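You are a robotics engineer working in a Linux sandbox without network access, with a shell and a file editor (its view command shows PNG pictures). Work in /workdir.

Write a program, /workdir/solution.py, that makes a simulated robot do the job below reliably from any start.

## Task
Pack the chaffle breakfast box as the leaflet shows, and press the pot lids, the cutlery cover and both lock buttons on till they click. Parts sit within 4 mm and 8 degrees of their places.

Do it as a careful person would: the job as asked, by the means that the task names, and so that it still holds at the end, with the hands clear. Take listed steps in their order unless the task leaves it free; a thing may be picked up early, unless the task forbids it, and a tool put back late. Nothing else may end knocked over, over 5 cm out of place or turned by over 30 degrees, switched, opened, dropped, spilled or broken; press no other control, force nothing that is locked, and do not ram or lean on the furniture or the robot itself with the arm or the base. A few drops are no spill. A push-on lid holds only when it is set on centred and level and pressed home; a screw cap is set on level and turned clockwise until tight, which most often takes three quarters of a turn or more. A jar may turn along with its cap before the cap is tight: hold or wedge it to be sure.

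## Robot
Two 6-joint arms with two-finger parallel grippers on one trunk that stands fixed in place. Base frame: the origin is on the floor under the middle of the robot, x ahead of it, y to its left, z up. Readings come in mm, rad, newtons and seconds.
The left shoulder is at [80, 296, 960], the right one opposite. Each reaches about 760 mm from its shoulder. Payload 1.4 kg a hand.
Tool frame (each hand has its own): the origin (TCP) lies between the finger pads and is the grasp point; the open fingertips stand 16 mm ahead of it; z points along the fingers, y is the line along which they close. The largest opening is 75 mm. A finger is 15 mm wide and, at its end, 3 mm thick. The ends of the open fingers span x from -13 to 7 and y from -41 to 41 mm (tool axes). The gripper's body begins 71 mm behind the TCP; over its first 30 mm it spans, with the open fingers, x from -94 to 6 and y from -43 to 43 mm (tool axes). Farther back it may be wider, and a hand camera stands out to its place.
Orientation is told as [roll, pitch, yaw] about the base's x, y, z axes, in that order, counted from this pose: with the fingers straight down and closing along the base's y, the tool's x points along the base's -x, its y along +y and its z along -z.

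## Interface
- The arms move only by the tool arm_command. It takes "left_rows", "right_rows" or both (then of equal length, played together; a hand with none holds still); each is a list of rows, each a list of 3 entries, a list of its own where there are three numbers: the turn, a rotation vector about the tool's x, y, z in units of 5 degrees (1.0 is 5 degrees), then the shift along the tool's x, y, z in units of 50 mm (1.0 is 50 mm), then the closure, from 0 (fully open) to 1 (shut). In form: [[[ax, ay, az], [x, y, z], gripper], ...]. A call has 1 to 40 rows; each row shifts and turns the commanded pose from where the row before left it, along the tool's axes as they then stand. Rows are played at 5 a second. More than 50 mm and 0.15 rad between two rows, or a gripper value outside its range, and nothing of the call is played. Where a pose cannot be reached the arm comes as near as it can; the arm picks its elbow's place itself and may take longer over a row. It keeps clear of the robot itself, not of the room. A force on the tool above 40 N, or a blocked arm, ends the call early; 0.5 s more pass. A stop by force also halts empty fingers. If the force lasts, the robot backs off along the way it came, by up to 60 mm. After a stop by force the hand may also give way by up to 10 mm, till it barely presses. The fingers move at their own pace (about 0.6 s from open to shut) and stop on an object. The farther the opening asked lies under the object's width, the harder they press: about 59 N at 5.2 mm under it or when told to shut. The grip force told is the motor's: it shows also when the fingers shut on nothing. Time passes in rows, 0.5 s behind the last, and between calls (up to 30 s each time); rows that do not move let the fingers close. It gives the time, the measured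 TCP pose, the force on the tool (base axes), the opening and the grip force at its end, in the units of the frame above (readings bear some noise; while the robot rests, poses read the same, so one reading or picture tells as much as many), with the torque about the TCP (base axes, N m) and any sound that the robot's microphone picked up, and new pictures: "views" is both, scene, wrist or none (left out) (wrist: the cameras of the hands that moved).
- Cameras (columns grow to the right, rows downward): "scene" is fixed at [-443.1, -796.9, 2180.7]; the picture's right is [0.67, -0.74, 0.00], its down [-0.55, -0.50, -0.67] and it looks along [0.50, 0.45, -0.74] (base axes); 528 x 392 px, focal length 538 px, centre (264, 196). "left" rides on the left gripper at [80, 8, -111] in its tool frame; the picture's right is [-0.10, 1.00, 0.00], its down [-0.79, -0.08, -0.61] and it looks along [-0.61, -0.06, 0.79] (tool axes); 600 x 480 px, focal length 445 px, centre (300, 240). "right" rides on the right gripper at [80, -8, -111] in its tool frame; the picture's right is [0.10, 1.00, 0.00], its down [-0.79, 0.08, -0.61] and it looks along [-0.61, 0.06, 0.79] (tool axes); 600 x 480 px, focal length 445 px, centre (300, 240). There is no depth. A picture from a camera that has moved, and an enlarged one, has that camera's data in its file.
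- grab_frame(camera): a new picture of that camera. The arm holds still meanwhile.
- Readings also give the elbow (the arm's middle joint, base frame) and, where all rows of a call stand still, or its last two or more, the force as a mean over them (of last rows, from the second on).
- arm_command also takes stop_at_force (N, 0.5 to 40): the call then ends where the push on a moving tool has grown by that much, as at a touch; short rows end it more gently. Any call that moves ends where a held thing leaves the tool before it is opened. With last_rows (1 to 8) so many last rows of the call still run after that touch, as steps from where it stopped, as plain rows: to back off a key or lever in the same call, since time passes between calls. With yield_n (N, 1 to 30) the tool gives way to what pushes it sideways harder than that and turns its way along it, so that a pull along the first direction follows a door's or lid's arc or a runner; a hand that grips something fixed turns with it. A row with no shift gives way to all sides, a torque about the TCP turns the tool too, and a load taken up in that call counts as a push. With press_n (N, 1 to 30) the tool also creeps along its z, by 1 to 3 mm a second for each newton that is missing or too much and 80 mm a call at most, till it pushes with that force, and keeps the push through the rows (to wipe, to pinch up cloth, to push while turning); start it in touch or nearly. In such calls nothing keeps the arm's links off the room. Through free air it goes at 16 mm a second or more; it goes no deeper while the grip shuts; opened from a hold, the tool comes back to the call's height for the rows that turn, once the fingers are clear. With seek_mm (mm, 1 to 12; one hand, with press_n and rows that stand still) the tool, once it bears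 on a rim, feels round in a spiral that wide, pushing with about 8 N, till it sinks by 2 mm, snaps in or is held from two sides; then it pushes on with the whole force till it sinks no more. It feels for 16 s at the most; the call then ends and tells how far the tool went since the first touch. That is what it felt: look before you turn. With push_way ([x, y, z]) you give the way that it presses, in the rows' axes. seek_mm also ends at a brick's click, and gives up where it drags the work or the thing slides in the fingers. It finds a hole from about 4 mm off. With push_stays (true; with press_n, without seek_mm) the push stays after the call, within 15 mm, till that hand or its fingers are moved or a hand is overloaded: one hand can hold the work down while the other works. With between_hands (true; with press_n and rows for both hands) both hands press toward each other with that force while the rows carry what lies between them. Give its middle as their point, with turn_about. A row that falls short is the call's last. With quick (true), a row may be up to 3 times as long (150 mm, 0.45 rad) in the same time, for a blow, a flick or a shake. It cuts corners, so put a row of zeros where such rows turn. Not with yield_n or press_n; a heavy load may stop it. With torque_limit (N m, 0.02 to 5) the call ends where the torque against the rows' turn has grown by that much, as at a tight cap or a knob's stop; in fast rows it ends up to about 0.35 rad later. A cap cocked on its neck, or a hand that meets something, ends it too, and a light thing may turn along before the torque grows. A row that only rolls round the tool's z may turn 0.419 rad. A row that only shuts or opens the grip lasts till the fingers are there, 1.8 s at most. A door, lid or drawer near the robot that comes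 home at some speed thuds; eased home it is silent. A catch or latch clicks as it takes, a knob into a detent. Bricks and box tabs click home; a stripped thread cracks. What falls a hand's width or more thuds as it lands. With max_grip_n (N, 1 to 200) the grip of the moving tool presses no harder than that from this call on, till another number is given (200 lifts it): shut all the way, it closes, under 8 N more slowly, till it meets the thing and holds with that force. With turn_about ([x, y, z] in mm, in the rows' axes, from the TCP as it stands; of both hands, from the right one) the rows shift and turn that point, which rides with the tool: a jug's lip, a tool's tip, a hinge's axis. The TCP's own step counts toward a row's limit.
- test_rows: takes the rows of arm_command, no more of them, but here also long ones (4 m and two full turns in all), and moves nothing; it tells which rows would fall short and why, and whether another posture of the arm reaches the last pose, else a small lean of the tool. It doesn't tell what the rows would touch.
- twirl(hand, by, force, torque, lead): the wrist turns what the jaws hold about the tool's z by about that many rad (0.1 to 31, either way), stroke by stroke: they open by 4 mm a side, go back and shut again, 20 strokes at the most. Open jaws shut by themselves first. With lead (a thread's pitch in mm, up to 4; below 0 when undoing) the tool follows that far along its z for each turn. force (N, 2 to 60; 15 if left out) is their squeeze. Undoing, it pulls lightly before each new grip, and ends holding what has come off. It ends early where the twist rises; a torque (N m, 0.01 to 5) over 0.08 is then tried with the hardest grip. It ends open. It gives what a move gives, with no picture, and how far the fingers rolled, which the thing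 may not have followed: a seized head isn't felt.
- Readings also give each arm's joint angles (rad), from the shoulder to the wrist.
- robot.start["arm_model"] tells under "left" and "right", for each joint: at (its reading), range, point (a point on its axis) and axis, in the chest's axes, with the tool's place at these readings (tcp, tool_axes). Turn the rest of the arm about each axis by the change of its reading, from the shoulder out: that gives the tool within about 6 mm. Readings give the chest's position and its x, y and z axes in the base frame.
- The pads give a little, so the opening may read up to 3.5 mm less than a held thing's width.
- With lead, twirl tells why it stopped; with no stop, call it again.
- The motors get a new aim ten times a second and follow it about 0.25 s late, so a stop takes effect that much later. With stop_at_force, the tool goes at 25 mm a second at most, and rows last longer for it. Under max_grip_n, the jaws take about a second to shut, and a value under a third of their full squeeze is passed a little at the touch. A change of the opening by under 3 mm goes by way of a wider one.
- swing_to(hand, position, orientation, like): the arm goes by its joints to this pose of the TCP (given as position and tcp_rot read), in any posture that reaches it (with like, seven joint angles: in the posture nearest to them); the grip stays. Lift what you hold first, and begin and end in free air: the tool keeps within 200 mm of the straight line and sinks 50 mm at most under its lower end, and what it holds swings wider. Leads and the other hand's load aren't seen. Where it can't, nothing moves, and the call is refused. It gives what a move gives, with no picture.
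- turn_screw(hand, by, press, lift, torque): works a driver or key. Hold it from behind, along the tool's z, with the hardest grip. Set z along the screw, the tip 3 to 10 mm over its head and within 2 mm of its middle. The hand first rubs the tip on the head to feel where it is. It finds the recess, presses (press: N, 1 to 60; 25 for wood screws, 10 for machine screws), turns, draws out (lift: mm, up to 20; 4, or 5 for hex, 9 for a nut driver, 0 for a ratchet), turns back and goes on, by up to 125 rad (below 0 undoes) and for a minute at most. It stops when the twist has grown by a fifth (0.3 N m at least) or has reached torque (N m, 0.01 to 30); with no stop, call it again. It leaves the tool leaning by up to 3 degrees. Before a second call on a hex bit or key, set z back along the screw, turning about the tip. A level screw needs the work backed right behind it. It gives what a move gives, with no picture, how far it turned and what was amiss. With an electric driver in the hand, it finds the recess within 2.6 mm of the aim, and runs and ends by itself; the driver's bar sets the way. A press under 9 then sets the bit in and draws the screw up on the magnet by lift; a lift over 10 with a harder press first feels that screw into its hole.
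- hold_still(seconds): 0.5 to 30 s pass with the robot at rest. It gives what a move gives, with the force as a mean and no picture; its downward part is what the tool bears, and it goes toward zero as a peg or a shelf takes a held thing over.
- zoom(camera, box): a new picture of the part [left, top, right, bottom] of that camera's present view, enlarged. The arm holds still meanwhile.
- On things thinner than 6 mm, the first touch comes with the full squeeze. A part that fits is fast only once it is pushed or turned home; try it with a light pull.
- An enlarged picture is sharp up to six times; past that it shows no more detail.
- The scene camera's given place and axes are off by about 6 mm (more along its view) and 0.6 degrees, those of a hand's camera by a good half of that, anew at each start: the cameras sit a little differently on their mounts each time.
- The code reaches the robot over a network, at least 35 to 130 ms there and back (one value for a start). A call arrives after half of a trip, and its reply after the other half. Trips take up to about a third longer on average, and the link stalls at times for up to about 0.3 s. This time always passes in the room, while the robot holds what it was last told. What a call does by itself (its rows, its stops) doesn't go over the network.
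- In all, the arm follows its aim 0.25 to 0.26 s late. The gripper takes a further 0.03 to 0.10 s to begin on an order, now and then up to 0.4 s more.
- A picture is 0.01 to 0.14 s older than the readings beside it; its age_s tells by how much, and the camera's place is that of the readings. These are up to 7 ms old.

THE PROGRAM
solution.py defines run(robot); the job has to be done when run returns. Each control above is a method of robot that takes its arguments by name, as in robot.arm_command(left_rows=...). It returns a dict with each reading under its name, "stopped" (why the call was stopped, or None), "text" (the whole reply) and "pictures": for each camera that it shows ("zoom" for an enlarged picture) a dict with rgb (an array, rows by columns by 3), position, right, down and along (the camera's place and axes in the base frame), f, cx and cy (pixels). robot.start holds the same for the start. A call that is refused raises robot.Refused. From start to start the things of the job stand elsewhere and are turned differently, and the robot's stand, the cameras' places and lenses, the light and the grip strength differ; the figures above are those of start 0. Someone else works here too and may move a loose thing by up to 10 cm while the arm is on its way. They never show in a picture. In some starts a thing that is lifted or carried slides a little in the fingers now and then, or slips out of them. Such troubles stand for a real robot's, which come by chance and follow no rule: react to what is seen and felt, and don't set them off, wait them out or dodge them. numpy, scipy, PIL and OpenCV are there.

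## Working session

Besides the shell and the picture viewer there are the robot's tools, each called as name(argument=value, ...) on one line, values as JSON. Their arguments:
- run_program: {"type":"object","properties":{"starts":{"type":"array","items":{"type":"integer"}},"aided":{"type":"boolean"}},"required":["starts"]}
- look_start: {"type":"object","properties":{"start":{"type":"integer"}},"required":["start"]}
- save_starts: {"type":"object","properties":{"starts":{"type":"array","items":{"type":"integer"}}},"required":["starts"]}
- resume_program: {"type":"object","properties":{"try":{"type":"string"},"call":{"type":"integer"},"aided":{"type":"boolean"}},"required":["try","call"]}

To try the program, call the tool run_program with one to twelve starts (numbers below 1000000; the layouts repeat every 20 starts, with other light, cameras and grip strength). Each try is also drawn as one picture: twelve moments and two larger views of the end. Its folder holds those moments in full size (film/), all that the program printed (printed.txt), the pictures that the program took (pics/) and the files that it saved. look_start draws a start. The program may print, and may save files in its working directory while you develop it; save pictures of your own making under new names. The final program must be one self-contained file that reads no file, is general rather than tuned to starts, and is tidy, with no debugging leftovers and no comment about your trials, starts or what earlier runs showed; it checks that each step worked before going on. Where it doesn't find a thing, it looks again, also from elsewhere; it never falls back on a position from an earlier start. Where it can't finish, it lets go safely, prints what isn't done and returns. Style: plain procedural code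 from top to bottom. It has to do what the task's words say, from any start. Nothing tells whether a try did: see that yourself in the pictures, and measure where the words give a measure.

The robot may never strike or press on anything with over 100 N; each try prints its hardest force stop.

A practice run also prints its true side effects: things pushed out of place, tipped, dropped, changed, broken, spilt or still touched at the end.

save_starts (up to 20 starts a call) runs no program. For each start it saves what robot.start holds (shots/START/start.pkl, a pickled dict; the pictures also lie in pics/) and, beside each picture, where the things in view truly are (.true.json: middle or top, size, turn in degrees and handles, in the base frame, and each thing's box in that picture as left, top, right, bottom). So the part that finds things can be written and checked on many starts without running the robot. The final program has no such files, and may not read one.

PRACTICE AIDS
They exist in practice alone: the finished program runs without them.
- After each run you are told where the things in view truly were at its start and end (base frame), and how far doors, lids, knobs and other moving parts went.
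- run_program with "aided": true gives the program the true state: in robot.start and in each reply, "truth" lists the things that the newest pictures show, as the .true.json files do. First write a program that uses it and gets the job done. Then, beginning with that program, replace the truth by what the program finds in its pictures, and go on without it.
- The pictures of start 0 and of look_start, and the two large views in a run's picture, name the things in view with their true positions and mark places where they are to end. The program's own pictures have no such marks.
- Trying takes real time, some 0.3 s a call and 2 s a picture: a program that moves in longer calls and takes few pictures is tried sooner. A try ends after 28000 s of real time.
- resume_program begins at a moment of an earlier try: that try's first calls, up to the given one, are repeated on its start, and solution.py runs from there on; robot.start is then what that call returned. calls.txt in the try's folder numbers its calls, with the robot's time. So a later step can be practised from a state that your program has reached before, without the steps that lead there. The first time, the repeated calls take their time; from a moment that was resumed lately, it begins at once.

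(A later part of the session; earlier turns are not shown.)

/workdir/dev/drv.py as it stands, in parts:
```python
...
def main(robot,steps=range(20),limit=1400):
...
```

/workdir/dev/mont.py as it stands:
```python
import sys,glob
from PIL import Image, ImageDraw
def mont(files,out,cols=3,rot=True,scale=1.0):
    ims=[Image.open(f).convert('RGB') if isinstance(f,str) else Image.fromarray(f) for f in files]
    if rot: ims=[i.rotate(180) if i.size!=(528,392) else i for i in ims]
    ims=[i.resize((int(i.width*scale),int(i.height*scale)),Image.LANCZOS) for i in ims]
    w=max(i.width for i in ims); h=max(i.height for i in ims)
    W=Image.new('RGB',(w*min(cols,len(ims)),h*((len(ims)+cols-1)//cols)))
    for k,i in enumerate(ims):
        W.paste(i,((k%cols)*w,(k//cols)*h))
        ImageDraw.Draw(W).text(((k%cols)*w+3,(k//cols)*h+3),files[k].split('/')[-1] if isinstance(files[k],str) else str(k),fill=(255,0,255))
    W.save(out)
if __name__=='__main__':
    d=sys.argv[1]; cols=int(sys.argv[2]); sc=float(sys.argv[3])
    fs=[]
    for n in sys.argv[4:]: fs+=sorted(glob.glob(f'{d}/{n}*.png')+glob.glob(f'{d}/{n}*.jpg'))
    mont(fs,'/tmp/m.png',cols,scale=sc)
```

```bash
cd /workdir; cat src/k_job.py src/j_handling.py | head -c 29000
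```

```text
# ---------------------------------------------------------------- the job

# The leaflet's steps in their order: the part, what it goes on, and its seat there.
STEPS = ([('long divider', 'box', shift(z=FLOOR) @ about(2, np.pi / 2))]
         + [('short divider', 'box', shift(x, y, FLOOR)) for x, y in zip((-55, 55), DIVIDER_ROWS)]
         + [('sausage', 'box', shift(55.2, y, FLOOR + 0.2)) for y in SAUSAGE_ROWS[::-1]]
         + [('ice pack', 'box', shift(-55.2, 66.2, FLOOR))]
         + [('chaffle', 'box', shift(-55.2, y, FLOOR)) for y in CHAFFLE_ROWS]
         + [(pot, 'box', shift(x, RING_ROW, FLOOR)) for pot, x in zip(('syrup pot', 'cheese pot'), RINGS)]
         + [('pot lid', pot, shift(z=29)) for pot in ('syrup pot', 'cheese pot')]
         + [('lid', 'box', shift(z=RIM))]
         + [('button', 'box', shift(x, 0, RIM + 4.9)) for x in PINS]
         + [('fork', 'lid', shift(0, 11.8, 4.2)), ('spoon', 'lid', shift(0, -11.8, 4.2)), ('cover', 'lid', shift(z=7.3))])
FLAT = ('dividers', 'lid', 'ice pack', 'rack', 'cover', 'board', 'cheese pot', 'syrup pot', 'fork', 'spoon', 'pot lid', 'button')
FIXED = ('rack', 'board', 'stand')


def lacking(name):
    return max(sum(step[0] == name for step in STEPS), 1) - sum(part['kind'] == name for part in PARTS)


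def take_stock():
    """Looks over the table and finds all that is on it."""
    y, PARTS[1:] = WORLD['box']['pose'][1, 3], []
    views = survey((260, y - 520), (830, y + 600))
    map_table(views)
    low, high = table_corners()
    for names, flat in ((FLAT, True), (('ice pack', 'chaffle', 'sausage'), False)):
        for name in filter(lacking, names):
            PARTS.extend(dict(kind=name, pose=pose, hand=None) for pose in find(name, views, low - 40, high + 40, lacking(name), flat))
        if flat:
            recalibrate(views, list(PARTS))
    for stand in [part for part in PARTS if part['kind'] == 'dividers']:
        stand['kind'] = 'stand'
        PARTS.extend(dict(kind=name, pose=stand['pose'] @ pose, hand=None, on=stand) for name, pose in IN_STAND)
    for name, _, _ in STEPS:
        if lacking(name):
            PARTS.append(dict(kind=name, pose=None, hand=None))
            look_for(PARTS[-1])


def choose_pick(part, task):
    """The hand and the grip for picking a part up, if any: one that can set it down too, or else pass it on."""
    name, maps, options = part['kind'], relief(), []
    taken = {hand: leavings(hand, name, task) for hand in SIDE}
    for hand in hands_for(part['pose']):
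        grips = picks(hand, part, maps)
        if len(grips['mark']):
            options.append((top_mark(grips) - 20, hand, grips))
            if len(taken[hand]['mark']) and grips['sound'][0]:
                both = improved(hand, name, varied(grips, 250), [taking(part, maps), task])
                options.append((top_mark(both), hand, both))
    for mark, hand, grips in list(options):
        hope = mark + 20 + top_mark(taken[OTHER[hand]]) - 8
        if 'leave' not in grips and grips['sound'][:1].any() and hope > max(option[0] for option in options) and KINDS[name]['size'][0] > 60:
            plan = plan_handover(hand, name, grips, taken[OTHER[hand]], maps)
            if plan:
                options.append((plan['mark'] - 9.5, hand, plan['given']))
    if not options:
        return None, None
    _, hand, grips = max(options, key=lambda option: (option[2]['sound'][:1].any(), option[0]))
    return hand, some_of(grips, [0])


def park(part, hands):
    """Stands a held part on the table, within reach of one of the hands."""
    task = parking(part, relief(), hands)
    way = way_down(part, task)
    if not len(way['mark']):
        raise Setback(f'there is no way to set the {part["kind"]} down')
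    set_down(part, task, way['leave'])


def change_grip(part, task, direct):
    """Passes a held part on, or stands it on the table, if that makes for a better grip; tells whether it did."""
    hand, name, maps = part['hand'], part['kind'], relief()
    taken, large = leavings(OTHER[hand], name, task), KINDS[name]['size'][0] > 60
    if large and top_mark(taken) - 7.5 > top_mark(direct):
        plan = plan_handover(hand, name, in_hand(part), taken, maps)
        if plan and plan['taken']['mark'][0] - 7.5 > top_mark(direct):
            hand_over(part, plan)
            return True
    if len(direct['mark']):
        return False
    if 'divider' in name or part['which'] and name != 'lid':
        grips = best_of(square_grips(name, 1500))
        plan = plan_handover(hand, name, in_hand(part), some_of(grips, grips['which'] == 0), maps)
        if plan:
            hand_over(part, plan)
            return True
    park(part, [hand if top_mark(leavings(hand, name, task)) > top_mark(taken) else OTHER[hand]])
    return True


def recover(trouble):
    """Gets the hands clear after a setback and finds what has been lost."""
    print('trying again, because', trouble)
    for hand, arm in ARMS.items():
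        update_held()
        part = arm['part']
        if part and not feels(hand, part['width']):
            part['lost'] = True
            let_go(hand, 15)
        elif part and part.pop('astray', False):
            park(part, [hand])
            part['lost'] = True
        if headroom(hand, true_joints(hand)[None], relief())[0] < 0:
            rise(hand, 20)
    for hand, arm in ARMS.items():
        if not arm['part'] and arm_gap(hand, true_joints(hand)) < 60:
            travel(hand, home(hand))
    for part in PARTS:
        if part is WORLD['box'] and part['pose'] is None:
            return
        if part.get('lost') or part['pose'] is None:
            look_for(part)
            part['lost'] = False


def persist(action, *arguments, tries=8):
    """Does an action, and tries it anew after each setback."""
    trouble = None
    for _ in range(tries):
        try:
            if trouble:
                recover(trouble)
            return action(*arguments)
        except TROUBLES as setback:
            trouble = setback
    raise trouble


def take_up(part, task_for):
    """Picks a part up with a task in mind; a far divider is first drawn near enough for a sound grip."""
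    while True:
        hand, grips = choose_pick(part, task_for(relief([part])))
        if hand and grips['sound'][0] or lowest(part)['kind'] != 'stand' or part.get('fetches', 0) >= 4:
            break
        fetch(part)
        part['fetches'] = part.get('fetches', 0) + 1
    if not hand:
        part['lost'] = True
        raise Setback(f'no hand can get hold of the {part["kind"]}')
    pick_up(hand, part, grips)


def deliver(part, task_for, base=None):
    """Takes a part to where a task wants it, changing the grip on the way if need be; returns the hand that left it."""
    for _ in range(4):
        if not part['hand']:
            take_up(part, task_for)
        hand, task = part['hand'], task_for(relief())
        way = way_down(part, task)
        if top_mark(way) > 2.5 or not change_grip(part, task, way):
            set_down(part, task, way['leave'], base)
            return hand
    raise Setback(f'no grip serves for the {part["kind"]}')


def box_goal():
    """Where the box is within easy reach with few things in the way, and those things."""
    box, others = WORLD['box']['pose'], standing([WORLD['box']])
    dx, dy = (v.ravel() for v in np.meshgrid(np.arange(0., -200, -5), np.arange(-100., 101, 10)))
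    corners = apply(shift(dx, dy) @ box, panel(-55, 55, -65, 65, 0))[..., :2]
    far = np.min([norm(corners - shoulder(hand)[:2]) for hand in SIDE], 0).max(1)
    costs = (np.maximum(far - 500, 0) / 18) ** 2 + np.hypot(dx, dy) / 300 + 0.3 * (np.hypot(dx, dy) > 0)
    costs[box[0, 3] + dx - 105 < table_corners()[0][0]] = np.inf
    waiting = [part for part in others if not part.get('done')]
    for name, on, seat in STEPS:
        for part in [part for part in waiting if part['kind'] == name and on == 'box'][:1]:
            waiting = [other for other in waiting if other is not part]
            reaches = {hand: norm((centre_of(part) - shoulder(hand))[:2]) for hand in SIDE}
            hands = [hand for hand in SIDE if reaches[hand] <= max(580, min(reaches.values()))]
            far = np.min([norm(((shift(dx, dy) @ box @ seat)[:, :3, 3] - shoulder(hand))[:, :2]) for hand in hands], 0)
            costs += np.clip((far - 550) / 60, 0, 1) * (2 if 'divider' in name else 0.8)
    shares, in_way = np.linspace(0.2, 1, 5)[:, None], []
    for part in others:
        points = apply(part['pose'], KINDS[part['kind']]['cloud'])
        local = abs(apply(inverse(shift(dx * shares, dy * shares) @ box), points)[..., :2]) - [111 + 24 * (points[:, 2].max() > TABLE + 48), 83]
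        gaps = local.max(-1).min(-1)
        in_way.append((gaps.min(0) < min(6, gaps[:, dx ** 2 + dy ** 2 == 0].min() - 1)) | (gaps[-1] < (6 if part['kind'] in FIXED else 15)))
        costs += in_way[-1] * (100 if part['kind'] in FIXED or 'divider' in part['kind'] else 1 + KINDS[part['kind']]['size'][0] / 150)
    k = costs.argmin()
    return shift(dx[k], dy[k]) @ box, [part for part, hit in zip(others, in_way) if hit[k] and part['kind'] not in FIXED]


def drag_box(goal):
    """Draws the box over the table by its wall."""
    box, maps, options = WORLD['box'], relief(), []
    move = shift(*(goal - box['pose'])[:2, 3], 0)
    for hand in [hand for hand in SIDE if not ARMS[hand]['part']]:
        grips = picks(hand, box, maps)
        ease = comfort(hand, move @ box['pose'] @ grips['tool'])
        options.append((hand, best_of({**grips, 'mark': np.where(ease > 0.2, grips['mark'] + ease, -np.inf)}, 1)))
    hand, grips = max(options, key=lambda option: top_mark(option[1]))
    if not len(grips['mark']):
        raise Setback('no hand can get hold of the box')
    grab(hand, box, grips)
    drag(hand, move @ tool_pose(hand), box, move @ box['pose'])
    last_look(hand, box, tool_pose(hand) @ shift(z=HOVER), relief())


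def bring_box_near():
    """Draws the box to where the arms reach into all of it, having put aside what is in the way."""
    box = WORLD['box']
    goal, in_way = box_goal()
    if norm((goal - box['pose'])[:2, 3]) > 8:
        lane = [solid(np.vstack([apply(pose, block(-135, 135, -95, 95, 0, RIM)) for pose in (box['pose'], goal)]))]
        for part in [arm['part'] for arm in ARMS.values() if arm['part'] and in_way] + in_way:
            deliver(part, lambda maps: parking(part, maps, list(SIDE), lane))
        drag_box(goal)
    box['place'] = box['pose']


def seat_error(part, seat):
    """How far (mm) and by what angle (degrees) a part is off its seat."""
    shape, pose = KINDS[part['kind']], part['on']['pose'] @ seat
    turned_by = norm(unscrew(inverse(pose) @ part['pose'] @ shape['alike'])[:, 3:]).min()
    return (centre_of(part) - apply(pose, [shape['middle']])[0]), turned_by / DEG


def pack(part, base, seat):
    """Puts a part into its seat and makes sure that it sits there."""
    hand = deliver(part, lambda maps: seating(part, base['pose'] @ seat, maps), base)
    views = look_at_both(hand, part, base, [true_joints(hand)])
    seated, free = (fit_part(part, views, resting(part, 3, 4, loose))[2] for loose in (0.6, 4))
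    support = observe(views, bearers(base) + [(part, resting(part, 3, 4, 0.6 if seated > min(free - 0.1, 0.7) else 4))])[1][-1]
    miss, angle = seat_error(part, seat)
    if not part['clicked'] or part['kind'] not in PRESSED:
        if support < 0.35:
            part.update(lost=True, on=None)
            raise Setback(f'the {part["kind"]} is not in its seat')
        if norm(np.maximum(miss, [-99, -99, 0])) > 3.4 or angle > 7:
            raise Setback(f'the {part["kind"]} sits {norm(miss):.1f} mm and {angle:.0f} degrees off')
        if part['kind'] in PRESSED and not press_home(part):
            raise Setback(f'the {part["kind"]} has not clicked')
    part['done'] = True


def do_step(name, on, seat):
    """One step of the leaflet, with the part of its kind that is best to be had."""
    box, base = WORLD['box'], next(part for part in PARTS if part['kind'] == on)
    if 'place' not in box or norm((box['pose'] - box['place'])[:2, 3]) > 25:
        bring_box_near()

    def distance(part):
        return min(norm(centre_of(part) - shoulder(hand)) for hand in SIDE) * (-1 if 'divider' in name else 1)
    part = min((part for part in PARTS if part['kind'] == name and not part.get('done')),
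               key=lambda part: (not part['hand'], part.get('on') is not base, distance(part)))
    if name == 'lid' and not part['hand'] and part['pose'][1, 0] > 0:
        part['pose'] = part['pose'] @ about(2, np.pi)
    pack(part, base, seat)


def make_ready():
    """Finds the box, calibrates both arms on it and takes stock of the table."""
    persist(find_box)
    for hand in ('right', 'left'):
        persist(calibrate_arm, hand)
        persist(travel, hand, home(hand))
    persist(take_stock, tries=3)


def make_safe():
    """Sets down what the hands hold and takes them clear of the table."""
    for hand, arm in ARMS.items():
        with contextlib.suppress(*TROUBLES):
            if arm['part']:
                persist(park, arm['part'], [hand], tries=2)
        with contextlib.suppress(*TROUBLES):
            grip(hand, max(arm['opening'], 30))
            arm['part'] = None
            if headroom(hand, true_joints(hand)[None], relief())[0] < 0:
                rise(hand, 20)
            travel(hand, home(hand))


def run(robot):
    left = list(STEPS)
    try:
        begin(robot)
        make_ready()
        while left:
            persist(do_step, *left[0])
            left.pop(0)
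    except TROUBLES as trouble:
        print('stopped, because', trouble)
    make_safe()
    print('not in place: ' + ', '.join(step[0] for step in left) if left else 'the box is packed')


# ---------------------------------------------------------------- handling a part

SQUEEZE = {'sausage': 25, 'chaffle': 25, 'syrup pot': 35, 'cheese pot': 35}
ENTRY = {'long divider': 58, 'short divider': 58, 'sausage': 9, 'ice pack': 58, 'chaffle': 15, 'syrup pot': 7, 'cheese pot': 7,
         'pot lid': 9, 'lid': 16, 'button': 11, 'fork': 13, 'spoon': 13, 'cover': 10}
PRESSED = ('pot lid', 'button', 'cover')


def hands_for(pose):
    return [hand for hand in SIDE if norm((pose[:3, 3] - shoulder(hand))[:2]) < 800]


def hover_over(hand, tool, least, maps):
    """The lowest pose, at least so far above a tool pose, in which the hand and its load are clear of everything."""
    tools = shift(z=np.r_[np.arange(least, 135, 8), np.arange(least, 0, -8)]) @ tool
    q = solve_joints(hand, tools)
    good = np.flatnonzero(joint_room(hand, q) > 0.005)
    if not len(good):
        return tool
    return tools[good[np.minimum(headroom(hand, q[good], maps), 4).argmax()]]


def rise(hand, least=HOVER, speed=90.):
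    slide(hand, hover_over(hand, tool_pose(hand), least, relief()), speed)


def lower(hand, goal, heights, point=(0, 0, 0)):
    """Goes down by way of heights above a pose until something is in the way; tells how far above the pose it ends."""
    for height in heights:
        slide(hand, shift(z=height) @ goal, 40.)
        left = (apply(tool_pose(hand), [point]) - apply(goal, [point]))[0, 2]
        if left > height + 5.5:
            break
    return left


def press(hand, goal, point, heard):
    """Pushes a point that rides with the tool down, harder and harder, until there has been a new click."""
    arm, aside = ARMS[hand], np.zeros(3)
    for force in (6, 11, 16, 21, 26):
        spot = apply(tool_pose(hand), [point])[0]
        miss = spot - apply(goal, [point])[0]
        aside = aside - 0.5 * miss * [1, 1, 0]
        q = solve_joints(hand, shift(*aside[:2], miss[2]) @ goal)
        if joint_room(hand, q) < 0 or norm(miss[:2]) > 6 or WORLD['heard'] > heard:
            break
        torques = joint_screws(hand, links(hand, q)).T @ np.r_[0, 0, -force, np.cross(spot, [0, 0, -force])]
        aim = np.clip(read_joints(hand, q) + arm['sag'] + torques / STIFFNESS + STICTION * np.tanh(torques / 500), LOW, HIGH)
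        if norm((links(hand, aim)[6] - links(hand, arm['q'])[6])[:3, 3]) > 80:
            break
        send(hand, in_rows(hand, [arm['aim'], aim], 0.15), rest=1)
    slide(hand, shift(z=1) @ goal)


def press_home(part):
    """Presses on top of a part with the shut fingertips; tells whether it clicked."""
    top, maps, heard = centre_of(part) + [0, 0, KINDS[part['kind']]['size'][2] / 2], relief(), WORLD['heard']
    tools = screw(RANDOM.normal(size=(2000, 6)) * [0, 0, 0, 0.3, 0.3, 0]) @ about(2, RANDOM.uniform(0, 2 * np.pi, 2000)) @ about(1, np.pi)
    tools = shift(*top) @ tools @ shift(z=-FINGERTIP)
    marks = {hand: rate(hand, shift(z=8) @ tools, 0., 0., maps, HOVER) for hand in SIDE}
    hand = max(marks, key=lambda h: marks[h].max())
    if not np.isfinite(marks[hand].max()):
        return False
    tool, tip = tools[marks[hand].argmax()], (0, 0, FINGERTIP)
    grip(hand, 0)
    travel(hand, solve_joints(hand, hover_over(hand, tool, 25, maps)), maps)
    settle(hand, shift(z=6) @ tool, 1., 4, point=tip)
    lower(hand, tool, (-3,), tip)
    press(hand, tool, tip, heard)
    rise(hand)
    return WORLD['heard'] > heard


def attach(hand, part, grips, grasp):
    """Notes that a hand holds a part; of the turns that leave the part alike, it is taken to be upright to the hand."""
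    grasps = grasp @ KINDS[part['kind']]['alike']
    part.update(hand=hand, on=None, grasp=grasps[grasps[:, 2, 2].round(3).argmin()], which=grips['which'][0], width=grips['width'][0])
    ARMS[hand]['part'] = part


def let_go(hand, spare):
    """Opens the fingers so much wider than their part; where something is in their way, they ease off from it."""
    part = ARMS[hand]['part']
    update_held()
    grip(hand, part['width'] + spare)
    if ARMS[hand]['opening'] < min(part['width'] + spare, FULL_OPENING) - 1.2:
        grip(hand, ARMS[hand]['opening'] - 1)
    ARMS[hand]['part'] = part['hand'] = None


def in_hand(part):
    """The grip in which a part is held, as a table of one."""
    return dict(which=np.array([part['which']]), grip=inverse(part['grasp'])[None], width=np.array([part['width']]), mark=np.zeros(1))


def feels(hand, width):
    """Whether the shut fingers have something of about this width between them."""
    return ARMS[hand]['opening'] > max(width - 8, 0.9)


def check_hold(part):
    """Gives the part up for lost unless it is felt between the fingers."""
    hand = part['hand']
    if not feels(hand, part['width']):
        let_go(hand, 15)
        part['lost'] = True
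        raise Setback(f'the {part["kind"]} is not in the {hand} hand')


def last_look(hand, part, tool, maps):
    """Finds a part anew from close to a tool pose; returns what leads from the hand's computed pose to its true one."""
    views, base = [look_ahead(hand, part, hover_over(hand, tool, HOVER, maps), maps)], part.get('on')
    loose = 1.5 if part['pose'][2, 3] > TABLE + 1.5 and not base or part['kind'] in ('chaffle', 'sausage') else 0.5
    for movers in ([lowest(part), part], [part], []):
        warps, supports = observe(views, bearers(base) + [(part, resting(part, 3, 3, loose))])
        if supports[-1] > 0.45:
            return warps[hand]
        if not any(find_again(mover, views) for mover in movers):
            break
    lowest(part)['lost'] = part['lost'] = True
    raise Setback(f'the {part["kind"]} is not where it was')


def grab(hand, part, grips):
    """Brings the fingers round a part, after a last look at it, and shuts them; returns the part's pose in the hand."""
    name, maps = part['kind'], relief()
    tool, opening = (v[0, 0] for v in taking(part, maps)['tools'](grips, grips['take']))
    on_part, before, width, span = inverse(part['pose']) @ tool, centre_of(part), grips['width'][0], grips['span'][0]
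    grip(hand, opening)
    warp = last_look(hand, part, tool, maps)
    goal, maps = max(inverse(warp) @ part['pose'] @ on_part, part['pose'] @ on_part, key=lambda pose: comfort(hand, pose) > 0), relief()
    if comfort(hand, goal) < 0 or norm(centre_of(part) - before) > 25 or not clearance((part['pose'] @ on_part)[None], np.array([opening]), maps):
        raise Setback(f'the {name} has shifted')
    hover = hover_over(hand, goal, HOVER, maps)
    if norm(unscrew(inverse(tool_pose(hand)) @ hover) * [1, 1, 1, 100, 100, 100]) > 10:
        travel(hand, solve_joints(hand, hover), maps)
    depth = max(apply(part['pose'], KINDS[name]['hull'])[:, 2].max() - apply(goal, fingers(opening))[:, 2].min(), 0)
    settle(hand, shift(z=min(depth + 4, HOVER)) @ goal, 1.2, 3)
    if lower(hand, goal, np.linspace(depth, 0, int(depth / 14) + 2)[1:]) > 5:
        raise Setback(f'the fingers met something beside the {name}')
    settle(hand, goal, 1., 3, 30.)
    grip(hand, 0, min(SQUEEZE.get(name, 200), 200 if grips['sound'][0] else 15))
    turn = unscrew(inverse(grips['grip'][0]) @ grips['tool'][0]) * np.clip((span - ARMS[hand]['opening']) / max(span - width - 2, 0.1), 0, 1)
    grasp = screw(unscrew(inverse(tool_pose(hand)) @ goal) * [1, 0, 1, 0, 1, 0]) @ screw(turn) @ inverse(on_part)
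    pushed = lowest(part) if lowest(part)['kind'] == 'stand' else part
    follow(pushed, upright(tool_pose(hand) @ grasp @ inverse(part['pose']), centre_of(part)) @ pushed['pose'])
    if not feels(hand, width) or ARMS[hand]['opening'] > span + 5:
        grip(hand, opening)
        raise Setback(f'the fingers did not shut on the {name}')
    attach(hand, part, grips, grasp)
    return grasp


def upright(move, point):
    """What is left of a move if a point keeps its height and only turns about the vertical count."""
    return shift(*apply(move, [point])[0, :2], 0) @ about(2, unscrew(move)[5]) @ shift(*-point[:2], 0)


def pick_up(hand, part, grips):
    """Lifts a part. One that has to turn into the fingers is held lightly until it hangs free."""
    grab(hand, part, grips)
    if not grips['sound'][0]:
        slide(hand, hover_over(hand, tool_pose(hand), 30 if 'divider' in part['kind'] else 12, [WORLD['fixtures']]), 30.)
        grip(hand, 0, SQUEEZE.get(part['kind'], 40))
    rise(hand, HOVER if grips['sound'][0] else 25, 60.)
    check_hold(part)
    find_in_hand(part, [take(hand)])


def drag(hand, tool, load, pose):
    """Draws what the hand holds over the table, which brings a load to a pose, and lets go."""
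    handle = ARMS[hand]['part']
    before = handle['pose']
    try:
        slide(hand, shift(z=1) @ tool, 45.)
        settle(hand, tool, 1.5, 2, 30.)
    finally:
        let_go(hand, 12)
        handle['pose'] = before
        follow(load, pose)
    rise(hand)


def fetch(part):
    """Turns the stand with a far divider toward the arm and draws it nearer, though not far from its place."""
    stand, maps = part['on'], relief()
    options = [(hand, handle, picks(hand, handle, maps)) for handle in riders(stand) for hand in hands_for(handle['pose'])]
    hand, handle, grips = max(options, key=lambda option: top_mark(option[2]))
    if not len(grips['mark']):
        raise Setback(f'no hand can get hold of the {part["kind"]}')
    place = stand.setdefault('place', stand['pose'])
    grasp = grab(hand, handle, some_of(grips, [0]))
    handle['on'] = stand
    handle_on, part_on = (inverse(stand['pose']) @ p['pose'] for p in (handle, part))
    if ARMS[hand]['opening'] < grips['width'][0] + 3:
        grip(hand, 0)
    middle = centre_of(stand)[:2]
    ahead, turn = RANDOM.uniform([0, -1], [1, 1], (2500, 2)).T * RANDOM.choice([0.4, 1], 2500)
    ahead[0] = turn[0] = 0
    across = stand['pose'][:2, 1] * np.sign(stand['pose'][:2, 1] @ (shoulder(hand)[:2] - middle))
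    moves = (about(2, 0.3 * turn)[:, :2, :2] @ across) * 45 * ahead[:, None]
    poses = shift(*(middle + moves).T, 0) @ about(2, 0.6 * turn) @ shift(*-middle, 0) @ stand['pose']
    away, strayed = (poses @ part_on)[:, :2, 3] - shoulder(hand)[:2], unscrew(inverse(place) @ poses)
    askew = np.arccos(np.minimum(abs((unit(away) * (poses @ part_on)[:, :2, 0]).sum(1)), 1))
    worth = -np.maximum(norm(away), 490) / 25 - 2 * askew * np.clip((norm(away) - 500) / 80, 0, 1) - 0.2 * abs(turn)
    worth -= np.maximum(norm(strayed[:, :2]) - 38, 0) + np.maximum(abs(strayed[:, 5]) / DEG - 22, 0)
    tools, start = poses @ handle_on @ inverse(grasp), tool_pose(hand)
    cloud, maps = with_riders(stand)['cloud'], relief([stand, *riders(stand)])
    for share in (1, 0.75, 0.5, 0.25):
        some = np.flatnonzero(np.isfinite(worth))
        between = start @ screw(share * unscrew(inverse(start) @ tools[some]))
        free = above(shift(z=3) @ stand['pose'] @ screw(share * unscrew(inverse(stand['pose']) @ poses[some])), cloud, maps[1]) > 0
        free &= (comfort(hand, between) > 0) & (comfort(hand, shift(z=HOVER * (share == 1)) @ between) > 0)
        free[free] = clearance(shift(z=2) @ between[free], np.full(free.sum(), grips['width'][0] + 12 * (share == 1)), maps) > 0
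        worth[some[~free]] = -np.inf
    best = worth.argmax()
    drag(hand, tools[best] if np.isfinite(worth[best]) else start, stand, poses[best])


def hand_over(part, plan):
    """Passes a part to the other hand."""
    giver, name, grips = part['hand'], part['kind'], plan['taken']
    taker, maps, width, back = OTHER[giver], relief(), grips['width'][0], backing(name, grips['grip'][0])
    grip(taker, width + 18)
    travel(giver, solve_joints(giver, plan['pose'] @ inverse(part['grasp'])), maps)
    travel(taker, solve_joints(taker, plan['pose'] @ grips['grip'][0] @ shift(z=-back - 30)), maps, rest=1)
    views, before = [take(giver), take(taker)], inverse(part['grasp'])
    check_hold(part)
    find_in_hand(part, views)
    warps, _ = observe(views, [(part, gripped(part))])
    if norm(unscrew(part['grasp'] @ before) * [1, 1, 1, 30, 30, 30]) > 6:
        raise Setback(f'the {name} has slid in the fingers')
    goal = inverse(warps[taker]) @ warps[giver] @ part['pose'] @ grips['grip'][0]
    there = all(norm(settle(taker, goal @ shift(z=-way), 1.2, 4, 40.)) < 4 for way in (back, 0))
    if there:
        grip(taker, 0, SQUEEZE.get(name, 200))
    if not there or not feels(taker, width) or ARMS[taker]['opening'] > width + 5:
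        grip(taker, width + 18)
        withdraw(taker, back + 30)
        raise Setback(f'the {taker} hand did not get the {name}')
    back = backing(name, inverse(part['grasp']))
    let_go(giver, 14)
    attach(taker, part, grips, inverse(grips['grip'][0]))
    withdraw(giver, back + 30)
    travel(giver, home(giver), maps)
    check_hold(part)


def withdraw(hand, way):
    """Goes back along the fingers, so far or as far as the arm can."""
    tools = tool_pose(hand) @ shift(z=-np.arange(way, 0, -5))
    slide(hand, tools[(joint_room(hand, solve_joints(hand, tools)) > 0).argmax()], 80.)


def way_down(part, task):
    """The best way of setting a part down as it is held, in a table that is empty if there is none."""
    best = with_task(part['hand'], in_hand(part), task, more=6)
    if len(best['mark']):
        best = together(best, with_task(part['hand'], in_hand(part), task, best['leave'], more=4))
    return best_of(best, 1)


def bearers(base):
    """A part and what it sits on, with their priors, from the bottom up."""
    if base is None:
        return []
    return bearers(base.get('on')) + [(base, resting(base, 1.5, 0.6, 0.2) if base['kind'] in ('box', 'lid') else resting(base, 1.5, 2))]


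def look_at_both(hand, part, base, busy):
    """Pictures of a part and of the place for it from both hands."""
    update_held()
    cloud = KINDS[part['kind']]['cloud']
    cloud = cloud[::len(cloud) // 20 + 1]
    spots = np.vstack([apply(links(hand, q)[6] @ part['grasp'], cloud) for q in busy] if part['hand'] else [apply(part['pose'], cloud)])
    return (watch(OTHER[hand], spots + [0, 0, 1], busy, around(part)) if base else []) + [take(hand)]


def set_down(part, task, way, base=None):
    """Sets a held part down: into a seat on a base, or on the table."""
    hand, name = part['hand'], part['kind']
    pose, drop = task['poses'](way)[0], task['drop'](way)[0]
    seat = inverse(base['pose']) @ pose if base else pose
    entry = max(ENTRY[name] if base else 0, drop)
    maps, heard = relief(), WORLD['heard']
    tool = shift(z=drop) @ pose @ inverse(part['grasp'])
    travel(hand, solve_joints(hand, hover_over(hand, tool, max(task['lift'] - drop, 10), maps)), maps, rest=1)
    for attempt in range(6):
        before = inverse(part['grasp'])
        views = look_at_both(hand, part, base, [true_joints(hand), solve_joints(hand, tool)])
        check_hold(part)
        if not find_in_hand(part, views) and base and attempt:
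            part['astray'] = True
            raise Setback(f'the {name} is not to be seen in the hand')
        warps, supports = observe(views, bearers(base) + [(part, gripped(part))])
        if base and max(supports[:2 if base['kind'] == 'lid' else 1]) < 0.4:
            WORLD['box']['lost'] = True
            raise Setback('the box is not whe
```

```bash
cd /workdir; cat src/i_observing.py; tail -45 src/j_handling.py; cat /tmp/h2.py; cat dev/u.py
```

```text
# ---------------------------------------------------------------- close looks

def follow(part, pose):
    """Gives a part a new pose; what sits on it goes along."""
    for rider in PARTS:
        if rider.get('on') is part:
            follow(rider, pose @ inverse(part['pose']) @ rider['pose'])
    part['pose'] = pose


def update_held():
    for hand, arm in ARMS.items():
        if arm['part']:
            arm['part']['pose'] = tool_pose(hand) @ arm['part']['grasp']


def around(part, distance=200):
    """The solids of the other parts that may hide it."""
    return solids_of(near(centre_of(part), [p for p in PARTS if p is not part and p['pose'] is not None], distance))


def resting(part, mm=2., degrees=2., loose=0.4):
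    """The prior for a part that stands on something; loose is how far its height and lean may differ."""
    return prior_at(part['pose'], KINDS[part['kind']]['middle'], np.eye(4), mm, mm, loose, loose / 2, loose / 2, degrees)


def gripped(part, mm=1.5, degrees=1.5):
    """The prior for a part between the fingers."""
    return prior_at(part['pose'], inverse(part['grasp'])[:3, 3], tool_pose(part['hand']), mm, 0.8, mm, 1.2, degrees, 1.2)


def fit_part(part, views, prior, reaches=(10, 7, 5, 3, 2, 2), start=None):
    return track(KINDS[part['kind']], part['pose'] if start is None else start, views, prior, reaches, around(part), part['pose'])


def observe(views, things):
    """Corrects the poses of parts, each given with its prior, by what the hands see from where they stand.

    Returns for each hand what leads from its computed pose to its true one, and for each part
    the share of its outline that was found (1 where too little of it is in sight to tell).
    """
    update_held()
    n, hands, supports = 6 * len(things), list(SIDE), []
    H = block_diag(*[prior for _, prior in things], *[np.linalg.inv(spread_at(tool_pose(h), 0.8, 0.2)) for h in hands])
    g, floor = np.zeros(n + 12), np.linalg.inv(weights(0.15, 0.15, 0.15, 0.1, 0.1, 0.1))
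    for k, (part, prior) in enumerate(things):
        pose, _, support, count, evidence = fit_part(part, views, prior)
        supports.append(support if count > 25 else 1.)
        local, offset = adjoint(inverse(part['pose'])), unscrew(inverse(part['pose']) @ pose)
        for view, information, pull in evidence if support > 0.35 else ():
            J = np.zeros((6, n + 12))
            J[:, 6 * k:6 * k + 6] = np.eye(6)
            for h, sign in ((part['hand'], 1), (view['hand'], -1)):
                if h:
                    J[:, n + 6 * hands.index(h):][:, :6] += sign * local
            term = np.linalg.solve(np.eye(6) + information @ floor, np.c_[information, pull + information @ offset])
            H, g = H + J.T @ term[:, :6] @ J, g + J.T @ term[:, 6]
    steps = np.linalg.solve(H, g).reshape(-1, 6)
    for (part, _), pose in zip(things, [part['pose'] @ screw(step) for (part, _), step in zip(things, steps)]):
        follow(part, pose)
        if part['hand']:
            part['grasp'] = inverse(tool_pose(part['hand'])) @ pose
    tools = {h: tool_pose(h) for h in hands}
    return {h: tools[h] @ screw(adjoint(inverse(tools[h])) @ step) @ inverse(tools[h]) for h, step in zip(hands, steps[-2:])}, supports


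def riders(part):
    return [other for other in PARTS if other.get('on') is part and other['pose'] is not None]


def with_riders(part):
    """The shape of a part together with all that sits on it."""
    shape = dict(KINDS[part['kind']])
    for rider in riders(part):
        M, more = inverse(part['pose']) @ rider['pose'], with_riders(rider)
        shape.update(outlines=shape['outlines'] + [(apply(M, corners), colour) for corners, colour in more['outlines']],
                     solids=shape['solids'] + moved(M, more['solids']), colour=shape['colour'] + '+' + more['colour'],
                     **{key: np.vstack([shape[key], apply(M, more[key])]) for key in ('hull', 'cloud')})
    return shape


def lowest(part):
    return lowest(part['on']) if part.get('on') else part


def find_again(part, views, reach=20):
    """Finds a part that has been pushed by about so far, with what sits on it; tells whether it did."""
    shape, middle = with_riders(part), centre_of(part)
    others = solids_of([p for p in near(middle, standing([part]), 200) if lowest(p) is not part and lowest(part) is not p])
    x, y, yaw = (RANDOM.normal(size=(50 * reach, 3)) * [reach, reach, 0.35] * RANDOM.choice([0.3, 1], (50 * reach, 3))).T
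    poses = shift(middle[0] + x, middle[1] + y, middle[2]) @ about(2, yaw) @ shift(*-middle) @ part['pose']
    spread = adjoint(inverse(part['pose']) @ shift(*middle))[:, [0, 1, 5]] * [5, 5, 0.07]
    hunted = hunt(shape, poses, views, [hunting_maps(view, shape, others) for view in views], spread, rounds=4)[0]
    fits = []
    for pose in [*hunted[:12:4], *poses[np.argsort(np.hypot(x, y) + 60 * abs(yaw))[:600:50]]]:
        prior = prior_at(pose, shape['middle'], np.eye(4), 12, 12, 0.5, 0.5, 0.5, 12)
        fits.append(track(shape, pose, views, prior, (18, 12, 8, 5, 3, 2, 2), others))
        if fits[-1][2] > 0.7 and fits[-1][3] > 40:
            break
    pose, _, support, count, _ = max(fits, key=lambda fit: fit[2] * min(fit[3], 40))
    if support > 0.55 and count > 25:
        follow(part, pose)
    return support > 0.55 and count > 25


def find_in_hand(part, views):
    """Whether a part is seen between the fingers; finds it there if it has slid or turned."""
    update_held()
    shape, tool = KINDS[part['kind']], tool_pose(part['hand'])
    loose = prior_at(part['pose'], inverse(part['grasp'])[:3, 3], tool, 12, 1.2, 12, 2, 20, 2)
    unmoved, best = fit_part(part, views, gripped(part)), fit_part(part, views, loose, (16, 12, 8, 5, 3, 2, 2))
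    if max(unmoved[2], best[2]) < 0.62:
        moves = RANDOM.normal(size=(900, 6)) * [9, 0.5, 9, 0.02, 0.35, 0.02] * RANDOM.choice([0.4, 1], (900, 1))
        starts, spread = tool @ screw(moves) @ part['grasp'], adjoint(inverse(part['grasp'])) * [4, 0.5, 4, 0.02, 0.1, 0.02]
        hunted = hunt(shape, starts, views, [hunting_maps(view, shape) for view in views], spread)[0]
        for start in [*hunted[:9:3], *starts[abs(moves[:, 4]) < 0.25][:12 * len(views)]]:
            best = max(best, fit_part(part, views, loose, (16, 12, 8, 5, 3, 2, 2), start), key=lambda fit: fit[2] * min(fit[3], 40))
            if best[2] > 0.72:
                break
    if best[2] > max(unmoved[2] + (0.04 if len(views) > 1 else 0.2), 0.48):
        part['grasp'] = inverse(tool) @ best[0]
    return max(unmoved[2], best[2]) > 0.48


def watch(hand, points, busy, hiding):
    """A picture of points from beside the other arm, which takes the given joint angles meanwhile; none if it cannot be had."""
    maps, other, middle = relief(), OTHER[hand], points.mean(0)
    q = np.vstack([true_joints(hand), camera_choices(hand, middle, (200, 450), maps)])
    for angles in busy:
        q = q[arm_gap(hand, q, angles) > 38]
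    if not len(q):
        return []
    seen, rays = in_sight(hand, q, points)
    across = norm(np.cross(unit(rays.mean(1)), unit(middle - (tool_pose(other) @ mount(other))[:3, 3])))
    sideways = abs(unit(rays.mean(1)) @ tool_pose(other)[:3, 1])
    marks = 0.7 * across + 0.5 * sideways - norm(rays.mean(1)) / 400 - 0.15 * effort(hand, q) + 0.2 * (effort(hand, q) == 0)
    some = np.argsort(-marks - 3 * seen.mean(1) + RANDOM.normal(size=len(q)) * 0.3 * (effort(hand, q) > 0))[:60]
    solids = hiding + arm_solids(other, links(other, true_joints(other)), ARMS[other]['opening'])
    shown = [(seen[k] & ~hidden(points, points[0] - rays[k, 0], solids)).mean() for k in some]
    q = q[some[np.argsort(-marks[some] - 3 * np.array(shown))]]
    if effort(hand, q[0]) == 0:
        return [take(hand)]
    try:
        return [look_from(hand, q, maps)]
    except Setback:
        return []


def table_corners():
    return [f(np.argwhere(WORLD['table']), 0) + ORIGIN for f in (np.min, np.max)]


def look_ahead(hand, part, tool, maps):
    """A picture of a part, not too flat, from a pose that differs no more than need be from that of a tool."""
    moves = RANDOM.normal(size=(900, 6)) * [40, 40, 25, 0.25, 0.25, 0.25] * np.linspace(0, 1.8, 900)[:, None]
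    turns = screw(moves * [0, 0, 0, 1, 1, 1])
    q = solve_joints(hand, shift(*(tool[:3, 3] + moves[:, :3]).T) @ turns @ shift(*-tool[:3, 3]) @ tool)
    good = np.flatnonzero(joint_room(hand, q) > 0.004)
    good = good[(headroom(hand, q[good], maps) > 3.9) & (body_gap(hand, q[good]) > 0)]
    if not len(good):
        return take(hand)
    seen, rays = in_sight(hand, q[good], apply(part['pose'], KINDS[part['kind']]['cloud']))
    marks = np.minimum(seen.mean(1), 0.75) + 1.5 * np.minimum(-unit(rays.mean(1))[:, 2], 0.45) - norm(moves[good] / [400, 400, 400, 2.5, 2.5, 2.5])
    return look_from(hand, q[good[np.argsort(-marks)]], maps)


def over_box(point, margin=0):
    return (abs(apply(inverse(WORLD['box']['pose']), [point])[0, :2]) < np.array([111, 83]) + margin).all()


def find_anyhow(name, views, low, high):
    """The pose of a part that may lean or lie on other things, in a list that is empty if it is not found."""
    shape, others = KINDS[name], standing()
    maps = [hunting_maps(view, shape, solids_of([p for p in others if KINDS[p['kind']]['colour'] == shape['colour']])) for view in views]
    points, shown, seen = RANDOM.uniform([*low, TABLE + 5], [*high, TABLE + 100], (80000, 3)), 0, 1
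    for view, (colour, free) in zip(views, maps):
        u = pixels(view, apply(inverse(view['pose']), points)) + 1
        shown, seen = shown + lookup(free, u) * lookup(colour, u), seen + lookup(free, u)
    points = points[np.argsort(-shown / seen)[:int(shape['size'][0] * 3)]]
    points = points[RANDOM.integers(len(points), size=6000)] + RANDOM.normal(size=(6000, 3)) * 0.08 * shape['size'][0] * [1, 1, 0.3]
    leans = RANDOM.normal(size=(6000, 6)) * [0, 0, 0, 1, 1, 0] * RANDOM.choice([0.1, 0.6], (6000, 1))
    poses = screw(leans) @ about(2, RANDOM.uniform(0, 2 * np.pi, 6000)) @ shape['rests'][RANDOM.integers(len(shape['rests']), size=6000)]
    poses = shift(*(points - apply(poses, [shape['middle']])[:, 0]).T) @ poses
    spread, fits = adjoint(shift(*shape['middle'])) * [6, 6, 6, 0.15, 0.15, 0.15], []
    for some in np.split(poses, 6):
        pose = hunt(shape, some, views, maps, spread, 7, 8)[0][0]
        middle = apply(pose, [shape['middle']])[0]
        prior = prior_at(pose, shape['middle'], np.eye(4), 10, 10, 10, 12, 12, 12)
        pose, _, support, count, _ = track(shape, pose, best_views(views, middle), prior, (14, 10, 7, 5, 3, 2, 2), solids_of(near(middle, others)))
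        if support > 0.5 and count > 30 and not clashes(shape, pose, others):
            fits.append((support + np.mean([overlap(view, m, shape, pose[None])[0] for view, m in zip(views, maps)]), pose))
    return [pose for mark, pose in sorted(fits, key=lambda fit: -fit[0])[:1] if mark > 0.62]


def look_for(part):
    """Finds a part that is not where it was: first nearby, then all over the table."""
    whole, name = table_corners(), part['kind']
    stretches = [(*whole, 2)] * 2
    if part['pose'] is not None:
        stretches.insert(0, (*(np.clip(centre_of(part)[:2] + d, *whole) for d in (-140, 140)), 3))
    for low, high, times in stretches:
        if name in ('box', 'stand') or riders(part):
            if find_again(part, best_views(survey(*stretches[0][:2], 3), centre_of(part), 4), 70):
                return
            continue
        part['pose'], views = None, survey(low, high, times)
        found = [pose for pose in find(name, views, low - 40, high + 40) if not over_box(pose[:3, 3])]
        for pose in found or find_anyhow(name, views, low - 40, high + 40):
            part['pose'] = pose
            stands = [p for p in near(centre_of(part), standing(), 70) if p['kind'] == 'stand' and 'divider' in name and pose[2, 2] > 0.9]
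            part['on'] = WORLD['box'] if over_box(centre_of(part)) else stands[0] if stands else None
            return
    raise Setback(f'the {name} is not to be seen')
    return (watch(OTHER[hand], spots + [0, 0, 1], busy, around(part)) if base else []) + [take(hand)]


def set_down(part, task, way, base=None):
    """Sets a held part down: into a seat on a base, or on the table."""
    hand, name = part['hand'], part['kind']
    pose, drop = task['poses'](way)[0], task['drop'](way)[0]
    seat = inverse(base['pose']) @ pose if base else pose
    entry = max(ENTRY[name] if base else 0, drop)
    maps, heard = relief(), WORLD['heard']
    tool = shift(z=drop) @ pose @ inverse(part['grasp'])
    travel(hand, solve_joints(hand, hover_over(hand, tool, max(task['lift'] - drop, 10), maps)), maps, rest=1)
    for attempt in range(6):
        before = inverse(part['grasp'])
        views = look_at_both(hand, part, base, [true_joints(hand), solve_joints(hand, tool)])
        check_hold(part)
        if not find_in_hand(part, views) and base and attempt:
            part['astray'] = True
            raise Setback(f'the {name} is not to be seen in the hand')
        warps, supports = observe(views, bearers(base) + [(part, gripped(part))])
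        if base and max(supports[:2 if base['kind'] == 'lid' else 1]) < 0.4:
            WORLD['box']['lost'] = True
            raise Setback('the box is not where it was')
        slid = norm(unscrew(part['grasp'] @ before) * [1, 1, 1, 40, 40, 40]) > 5
        goal = inverse(warps[hand]) @ (base['pose'] if base else np.eye(4)) @ seat @ inverse(part['grasp'])
        if comfort(hand, shift(z=drop) @ goal) < 0 or slid and not np.isfinite(task['judge'](hand, in_hand(part), way)).all():
            raise Setback(f'the {name} has slid in the fingers')
        goal = shift(*RANDOM.normal(size=2) * 0.4 * max(attempt - 1, 0)) @ goal
        point = apply(part['grasp'], [KINDS[name]['middle']])[0]
        settle(hand, shift(z=entry + 4) @ goal, 0.6 if base else 2., 9, 50., point)
        end = drop if drop > 0.5 else -3.5
        heights = [h for h in (entry - 2, entry - 7, *np.linspace(entry - 7, end, int(entry / 16) + 2)[1:-1]) if h > end + 2] + [end]
        if lower(hand, goal, heights, point) < drop + 3 or name in PRESSED and base:
            break
        slide(hand, shift(z=entry + 10) @ goal)
    else:
        rise(hand, 10)
        raise Setback(f'the {name} does not go in')
    if name in PRESSED and base:
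        press(hand, goal, point, heard)
    elif drop <= 0.5:
        slide(hand, shift(z=(tool_pose(hand) - goal)[2, 3]) @ goal)
    let_go(hand, RELEASE.get(name, 4) if base else 10)
    part.update(pose=(base['pose'] if base else np.eye(4)) @ seat, on=base, clicked=WORLD['heard'] > heard)
    rise(hand, 40)
import sys,glob; sys.path.insert(0,'/workdir/dev')
from u import *
import drv
drv.restore(sorted(glob.glob('/workdir/ck/9_841*.ck'))[0])
E=entries('/workdir/runs/020_start9')
lid=[p for p in PARTS if p['kind']=='lid'][0]
v=view_of(E[144]); observe([v],[(lid,resting(lid,3,3))])
v=view_of(E[145]); T=tool_pose('right')
lid.update(hand='right',grasp=inverse(T)@shift(z=45)@lid['pose']); ARMS['right']['part']=lid
print(still_held(lid,[v]),lid['grasp'].round(2)); update_held(); print(lid['pose'].round(2))
views=[view_of(E[n]) for n in (146,147)]; update_held(); print(lid['pose'].round(2))
shape=KINDS['lid']
for pr,re in ((gripped(lid),(10,7,5,3,2,2)),(gripped(lid,6,12),(16,12,8,5,3,2,2)),(prior_at(lid['pose'], inverse(lid['grasp'])[:3, 3], tool_pose('right'),6,1,6,5,12,5),(24,16,12,8,5,3,2,2))):
    f=fit_part(lid,views,pr,re); print(f[2],f[3],drv.sd(inverse(tool_pose('right'))@f[0]@inverse(lid['grasp'])),[overlap(v,hunting_maps(v,shape),shape,f[0][None]) for v in views])
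cv2.imwrite('/tmp/m.png',np.hstack([draw(v,[(shape,f[0])]) for v in views])[...,::-1])
E5=entries('/workdir/runs/020_start5'); print([ (n,[round(s[2],1) for s in E5[n]['states'].values()]) for n in (77,78,79,80)])
import os; os.environ['OMP_NUM_THREADS']='1'; os.environ['OPENBLAS_NUM_THREADS']='1'
import core
from core import *
import pickle,time
from mont import mont
cv2.setNumThreads(1)
np.set_printoptions(precision=2, suppress=True, linewidth=200)
def reset():
    SPOTS.clear(); ARMS.clear(); SIGHTINGS.clear(); PARTS.clear(); WORLD.clear()
    for h in SIDE: ARMS[h]=dict(slack=np.zeros(6),errors=ERROR_MEANS.copy(),casts=[],sag=np.zeros(6),closure=0.,part=None); set_errors(h,ERROR_MEANS.copy())
    WORLD.update(heard=0,box=dict(kind='box',pose=None,hand=None))
def rgb_of(view): return view['rgb'] if 'rgb' in view else np.clip((view['soft']/512)**2-4,0,255).astype(np.uint8)
def draw(view,items,s=1.,im=None,blockers=()):
    if im is None: im=cv2.resize(rgb_of(view),None,fx=s,fy=s,interpolation=cv2.INTER_CUBIC)
    for shape,pose,*col in items:
        P=outline(view,pose,shape,list(blockers),3)
        for p in linearised(view,pose,P)[0]: cv2.circle(im,tuple(int(round(a)) for a in ((p+.5)*s-.5)*16),10,col[0] if col else (255,0,255),-1,cv2.LINE_AA,4)
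    return im
LOG=[]
def log(*a):
    with open('log.txt','a') as f: print('%6.1f #%d'%(WORLD.get('t') or 0,len(LOG)),*a,file=f)
def record(keep=True):
    """log every picture (png) with arm states and truth"""
    orig=core.make_view; oread=core.read
    def rd(reply):
        if 'truth' in reply: WORLD['truth']=reply['truth']
        WORLD['t']=reply.get('t',WORLD.get('t'))
        return oread(reply)
    def mv(hand,pic):
        v=orig(hand,pic); v['n']=len(LOG)
        e=dict(hand=hand,f=pic['f'],cx=pic['cx'],cy=pic['cy'],png=cv2.imencode('.png',pic['rgb'],[cv2.IMWRITE_PNG_COMPRESSION,1])[1],states=v['states'],truth=WORLD.get('truth'),tag=WORLD.get('tag'),t=WORLD.get('t'))
        LOG.append(None)
        with open('views.pkl','ab') as f: pickle.dump(e,f)
        return v
    core.make_view=mv; core.read=rd
def entries(d):
    out=[]
    with open(d+'/views.pkl','rb') as f:
        while True:
            try: out.append(pickle.load(f))
            except EOFError: return out
def view_of(e):
    for h,(q,sl,o) in e['states'].items(): ARMS[h].update(q=q,slack=sl,opening=o)
    rgb=cv2.imdecode(e['png'],1); v=core.make_view(e['hand'],dict(rgb=rgb,f=e['f'],cx=e['cx'],cy=e['cy'])); v['rgb']=rgb
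    return v
def save_state(name='state.pkl'):
    pickle.dump((ARMS,{k:v for k,v in WORLD.items() if k!='robot'},PARTS,SIGHTINGS,SPOTS),open(name,'wb'))
def load_state(name):
    a,w,p,s,*sp=pickle.load(open(name,'rb')); ARMS.clear(); ARMS.update(a); WORLD.update(w); PARTS[:]=p; SIGHTINGS[:]=s
    for h,a in ARMS.items(): set_errors(h,np.r_[a['errors'],np.zeros(35-len(a['errors']))])
    if sp: SPOTS[:]=sp[0]
    else: SPOTS[:]=WORLD.pop('spots'); SIGHTINGS[:]=[(h,q,sl,[(k,seen,spread)]) for h,q,sl,k,seen,spread in s]
def show_cal():
    for h,a in ARMS.items(): e=a['errors']; print(h,sum(s[0]==h for s in SIGHTINGS),e[:3],*np.degrees(e[3:6])[None],*np.degrees(e[6:30]).reshape(-1,6),e[30:])
def residuals():
    R=[]
    for hand,q,slack,things in SIGHTINGS:
        C=camera_model(hand,q,slack)[0]
        for k,seen,spread in things:
            m=inverse(seen)@inverse(C)@SPOTS[k]; a=seen[:3,3]; b=(inverse(C)@SPOTS[k])[:3,3]
            R.append(np.r_[norm(np.cross(unit(a),b)),unscrew(m)@np.linalg.solve(spread,unscrew(m)),k])
    return np.array(R)
NAMES={'breakfast box':'box','chaffle half':'chaffle','sausage link':'sausage','cream cheese pot':'cheese pot','breakfast box lid':'lid','travel fork':'fork','travel spoon':'spoon','lock button':'button','cutlery cover':'cover'}
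def truth_of(E):
    T=[]
    for e in E:
        for t in e['truth'] or []:
            T=[o for o in T if not(o['name']==t['name'] and norm(np.array(o['centre'])-t['centre'])<12)]+[t]
    return T
def truth_poses(T,box=None):
    b=[t for t in T if t['name']=='breakfast box'][-1]
    G=(WORLD['box']['pose'] if box is None else box)@inverse(shift(*b['centre'][:2],740)@about(2,b['yaw']*DEG))
    G=shift(*(apply(G,[b['centre']])[0,:2]-b['centre'][:2]),0)
    return [(NAMES.get(t['name'],t['name']),G@shift(*t['centre'])@about(2,t['yaw']*DEG)@shift(*-KINDS[NAMES.get(t['name'],t['name'])]['middle']),t) for t in T if NAMES.get(t['name'],t['name']) in KINDS]
RUNS=sorted(__import__('glob').glob('/workdir/runs/009_start*')+__import__('glob').glob('/workdir/runs/013_start*'))
def recal(d):
    reset(); load_state(d+'/state.pkl'); E=entries(d); old=list(SIGHTINGS); SIGHTINGS.clear()
    for e in E:
        m=[s for s in old if s[0]==e['hand'] and norm(s[1]-e['states'][e['hand']][0])<1e-6]
        if m and e['tag'] in('find','cal'):
            v=view_of(e); k,seen,_=m[0][3][0]
            note_sightings(v,{k:track(KINDS['box'],v['pose']@seen,alone(v),weights(10,10,10,2,2,2),(4,3,2,2,2))})
    calibrate(6); WORLD['box']['pose']=SPOTS[-1]; PARTS[:]=[WORLD['box']]; save_state(d+'/state2.pkl')
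def crops(V,point,half=60,items=(),colour=None,n=4,size=240):
    out=[]
    for v in best_views(V,np.array(point,float),n):
        X=apply(inverse(v['pose']),[point])[0]; u=pixels(v,X); w=half*v['f']/X[2]; s=size/2/w
        M=np.float32([[s,0,size/2-s*u[0]],[0,s,size/2-s*u[1]]]); im=cv2.warpAffine(rgb_of(v),M,(size,size),flags=cv2.INTER_CUBIC)
        for shape,pose,*col in items:
            P=outline(v,pose,shape,[],5/s)
            for p in linearised(v,pose,P)[0]: cv2.circle(im,tuple(int(round(a)) for a in (M[:,:2]@p+M[:,2])*16),10,col[0] if col else (255,0,255),-1,cv2.LINE_AA,4)
        out.append(im)
        if colour: out.append(cv2.warpAffine(np.dstack([(colour_map(v,colour)*255).astype(np.uint8)]*3),M,(size,size)))
    return out+[np.zeros((size,size,3),np.uint8)]*(n*(1+bool(colour))-len(out))
```

```bash
cd /workdir; cat > solution.py <<'E'
import sys; sys.path.insert(0,'/workdir/dev')
import drv
END=range(14,20); FAR=[0,1,2,5,6,7,8,9]
PLAN={'15':END,'10':END,'18':END,'17':[0,1,2,6,7,8,9],'3':[0,1,2,5],'14':[0,1,2,6,7,8,9]}
def run(robot): drv.main(robot,PLAN[drv.START],750)
E
```

```text
(no output)
```

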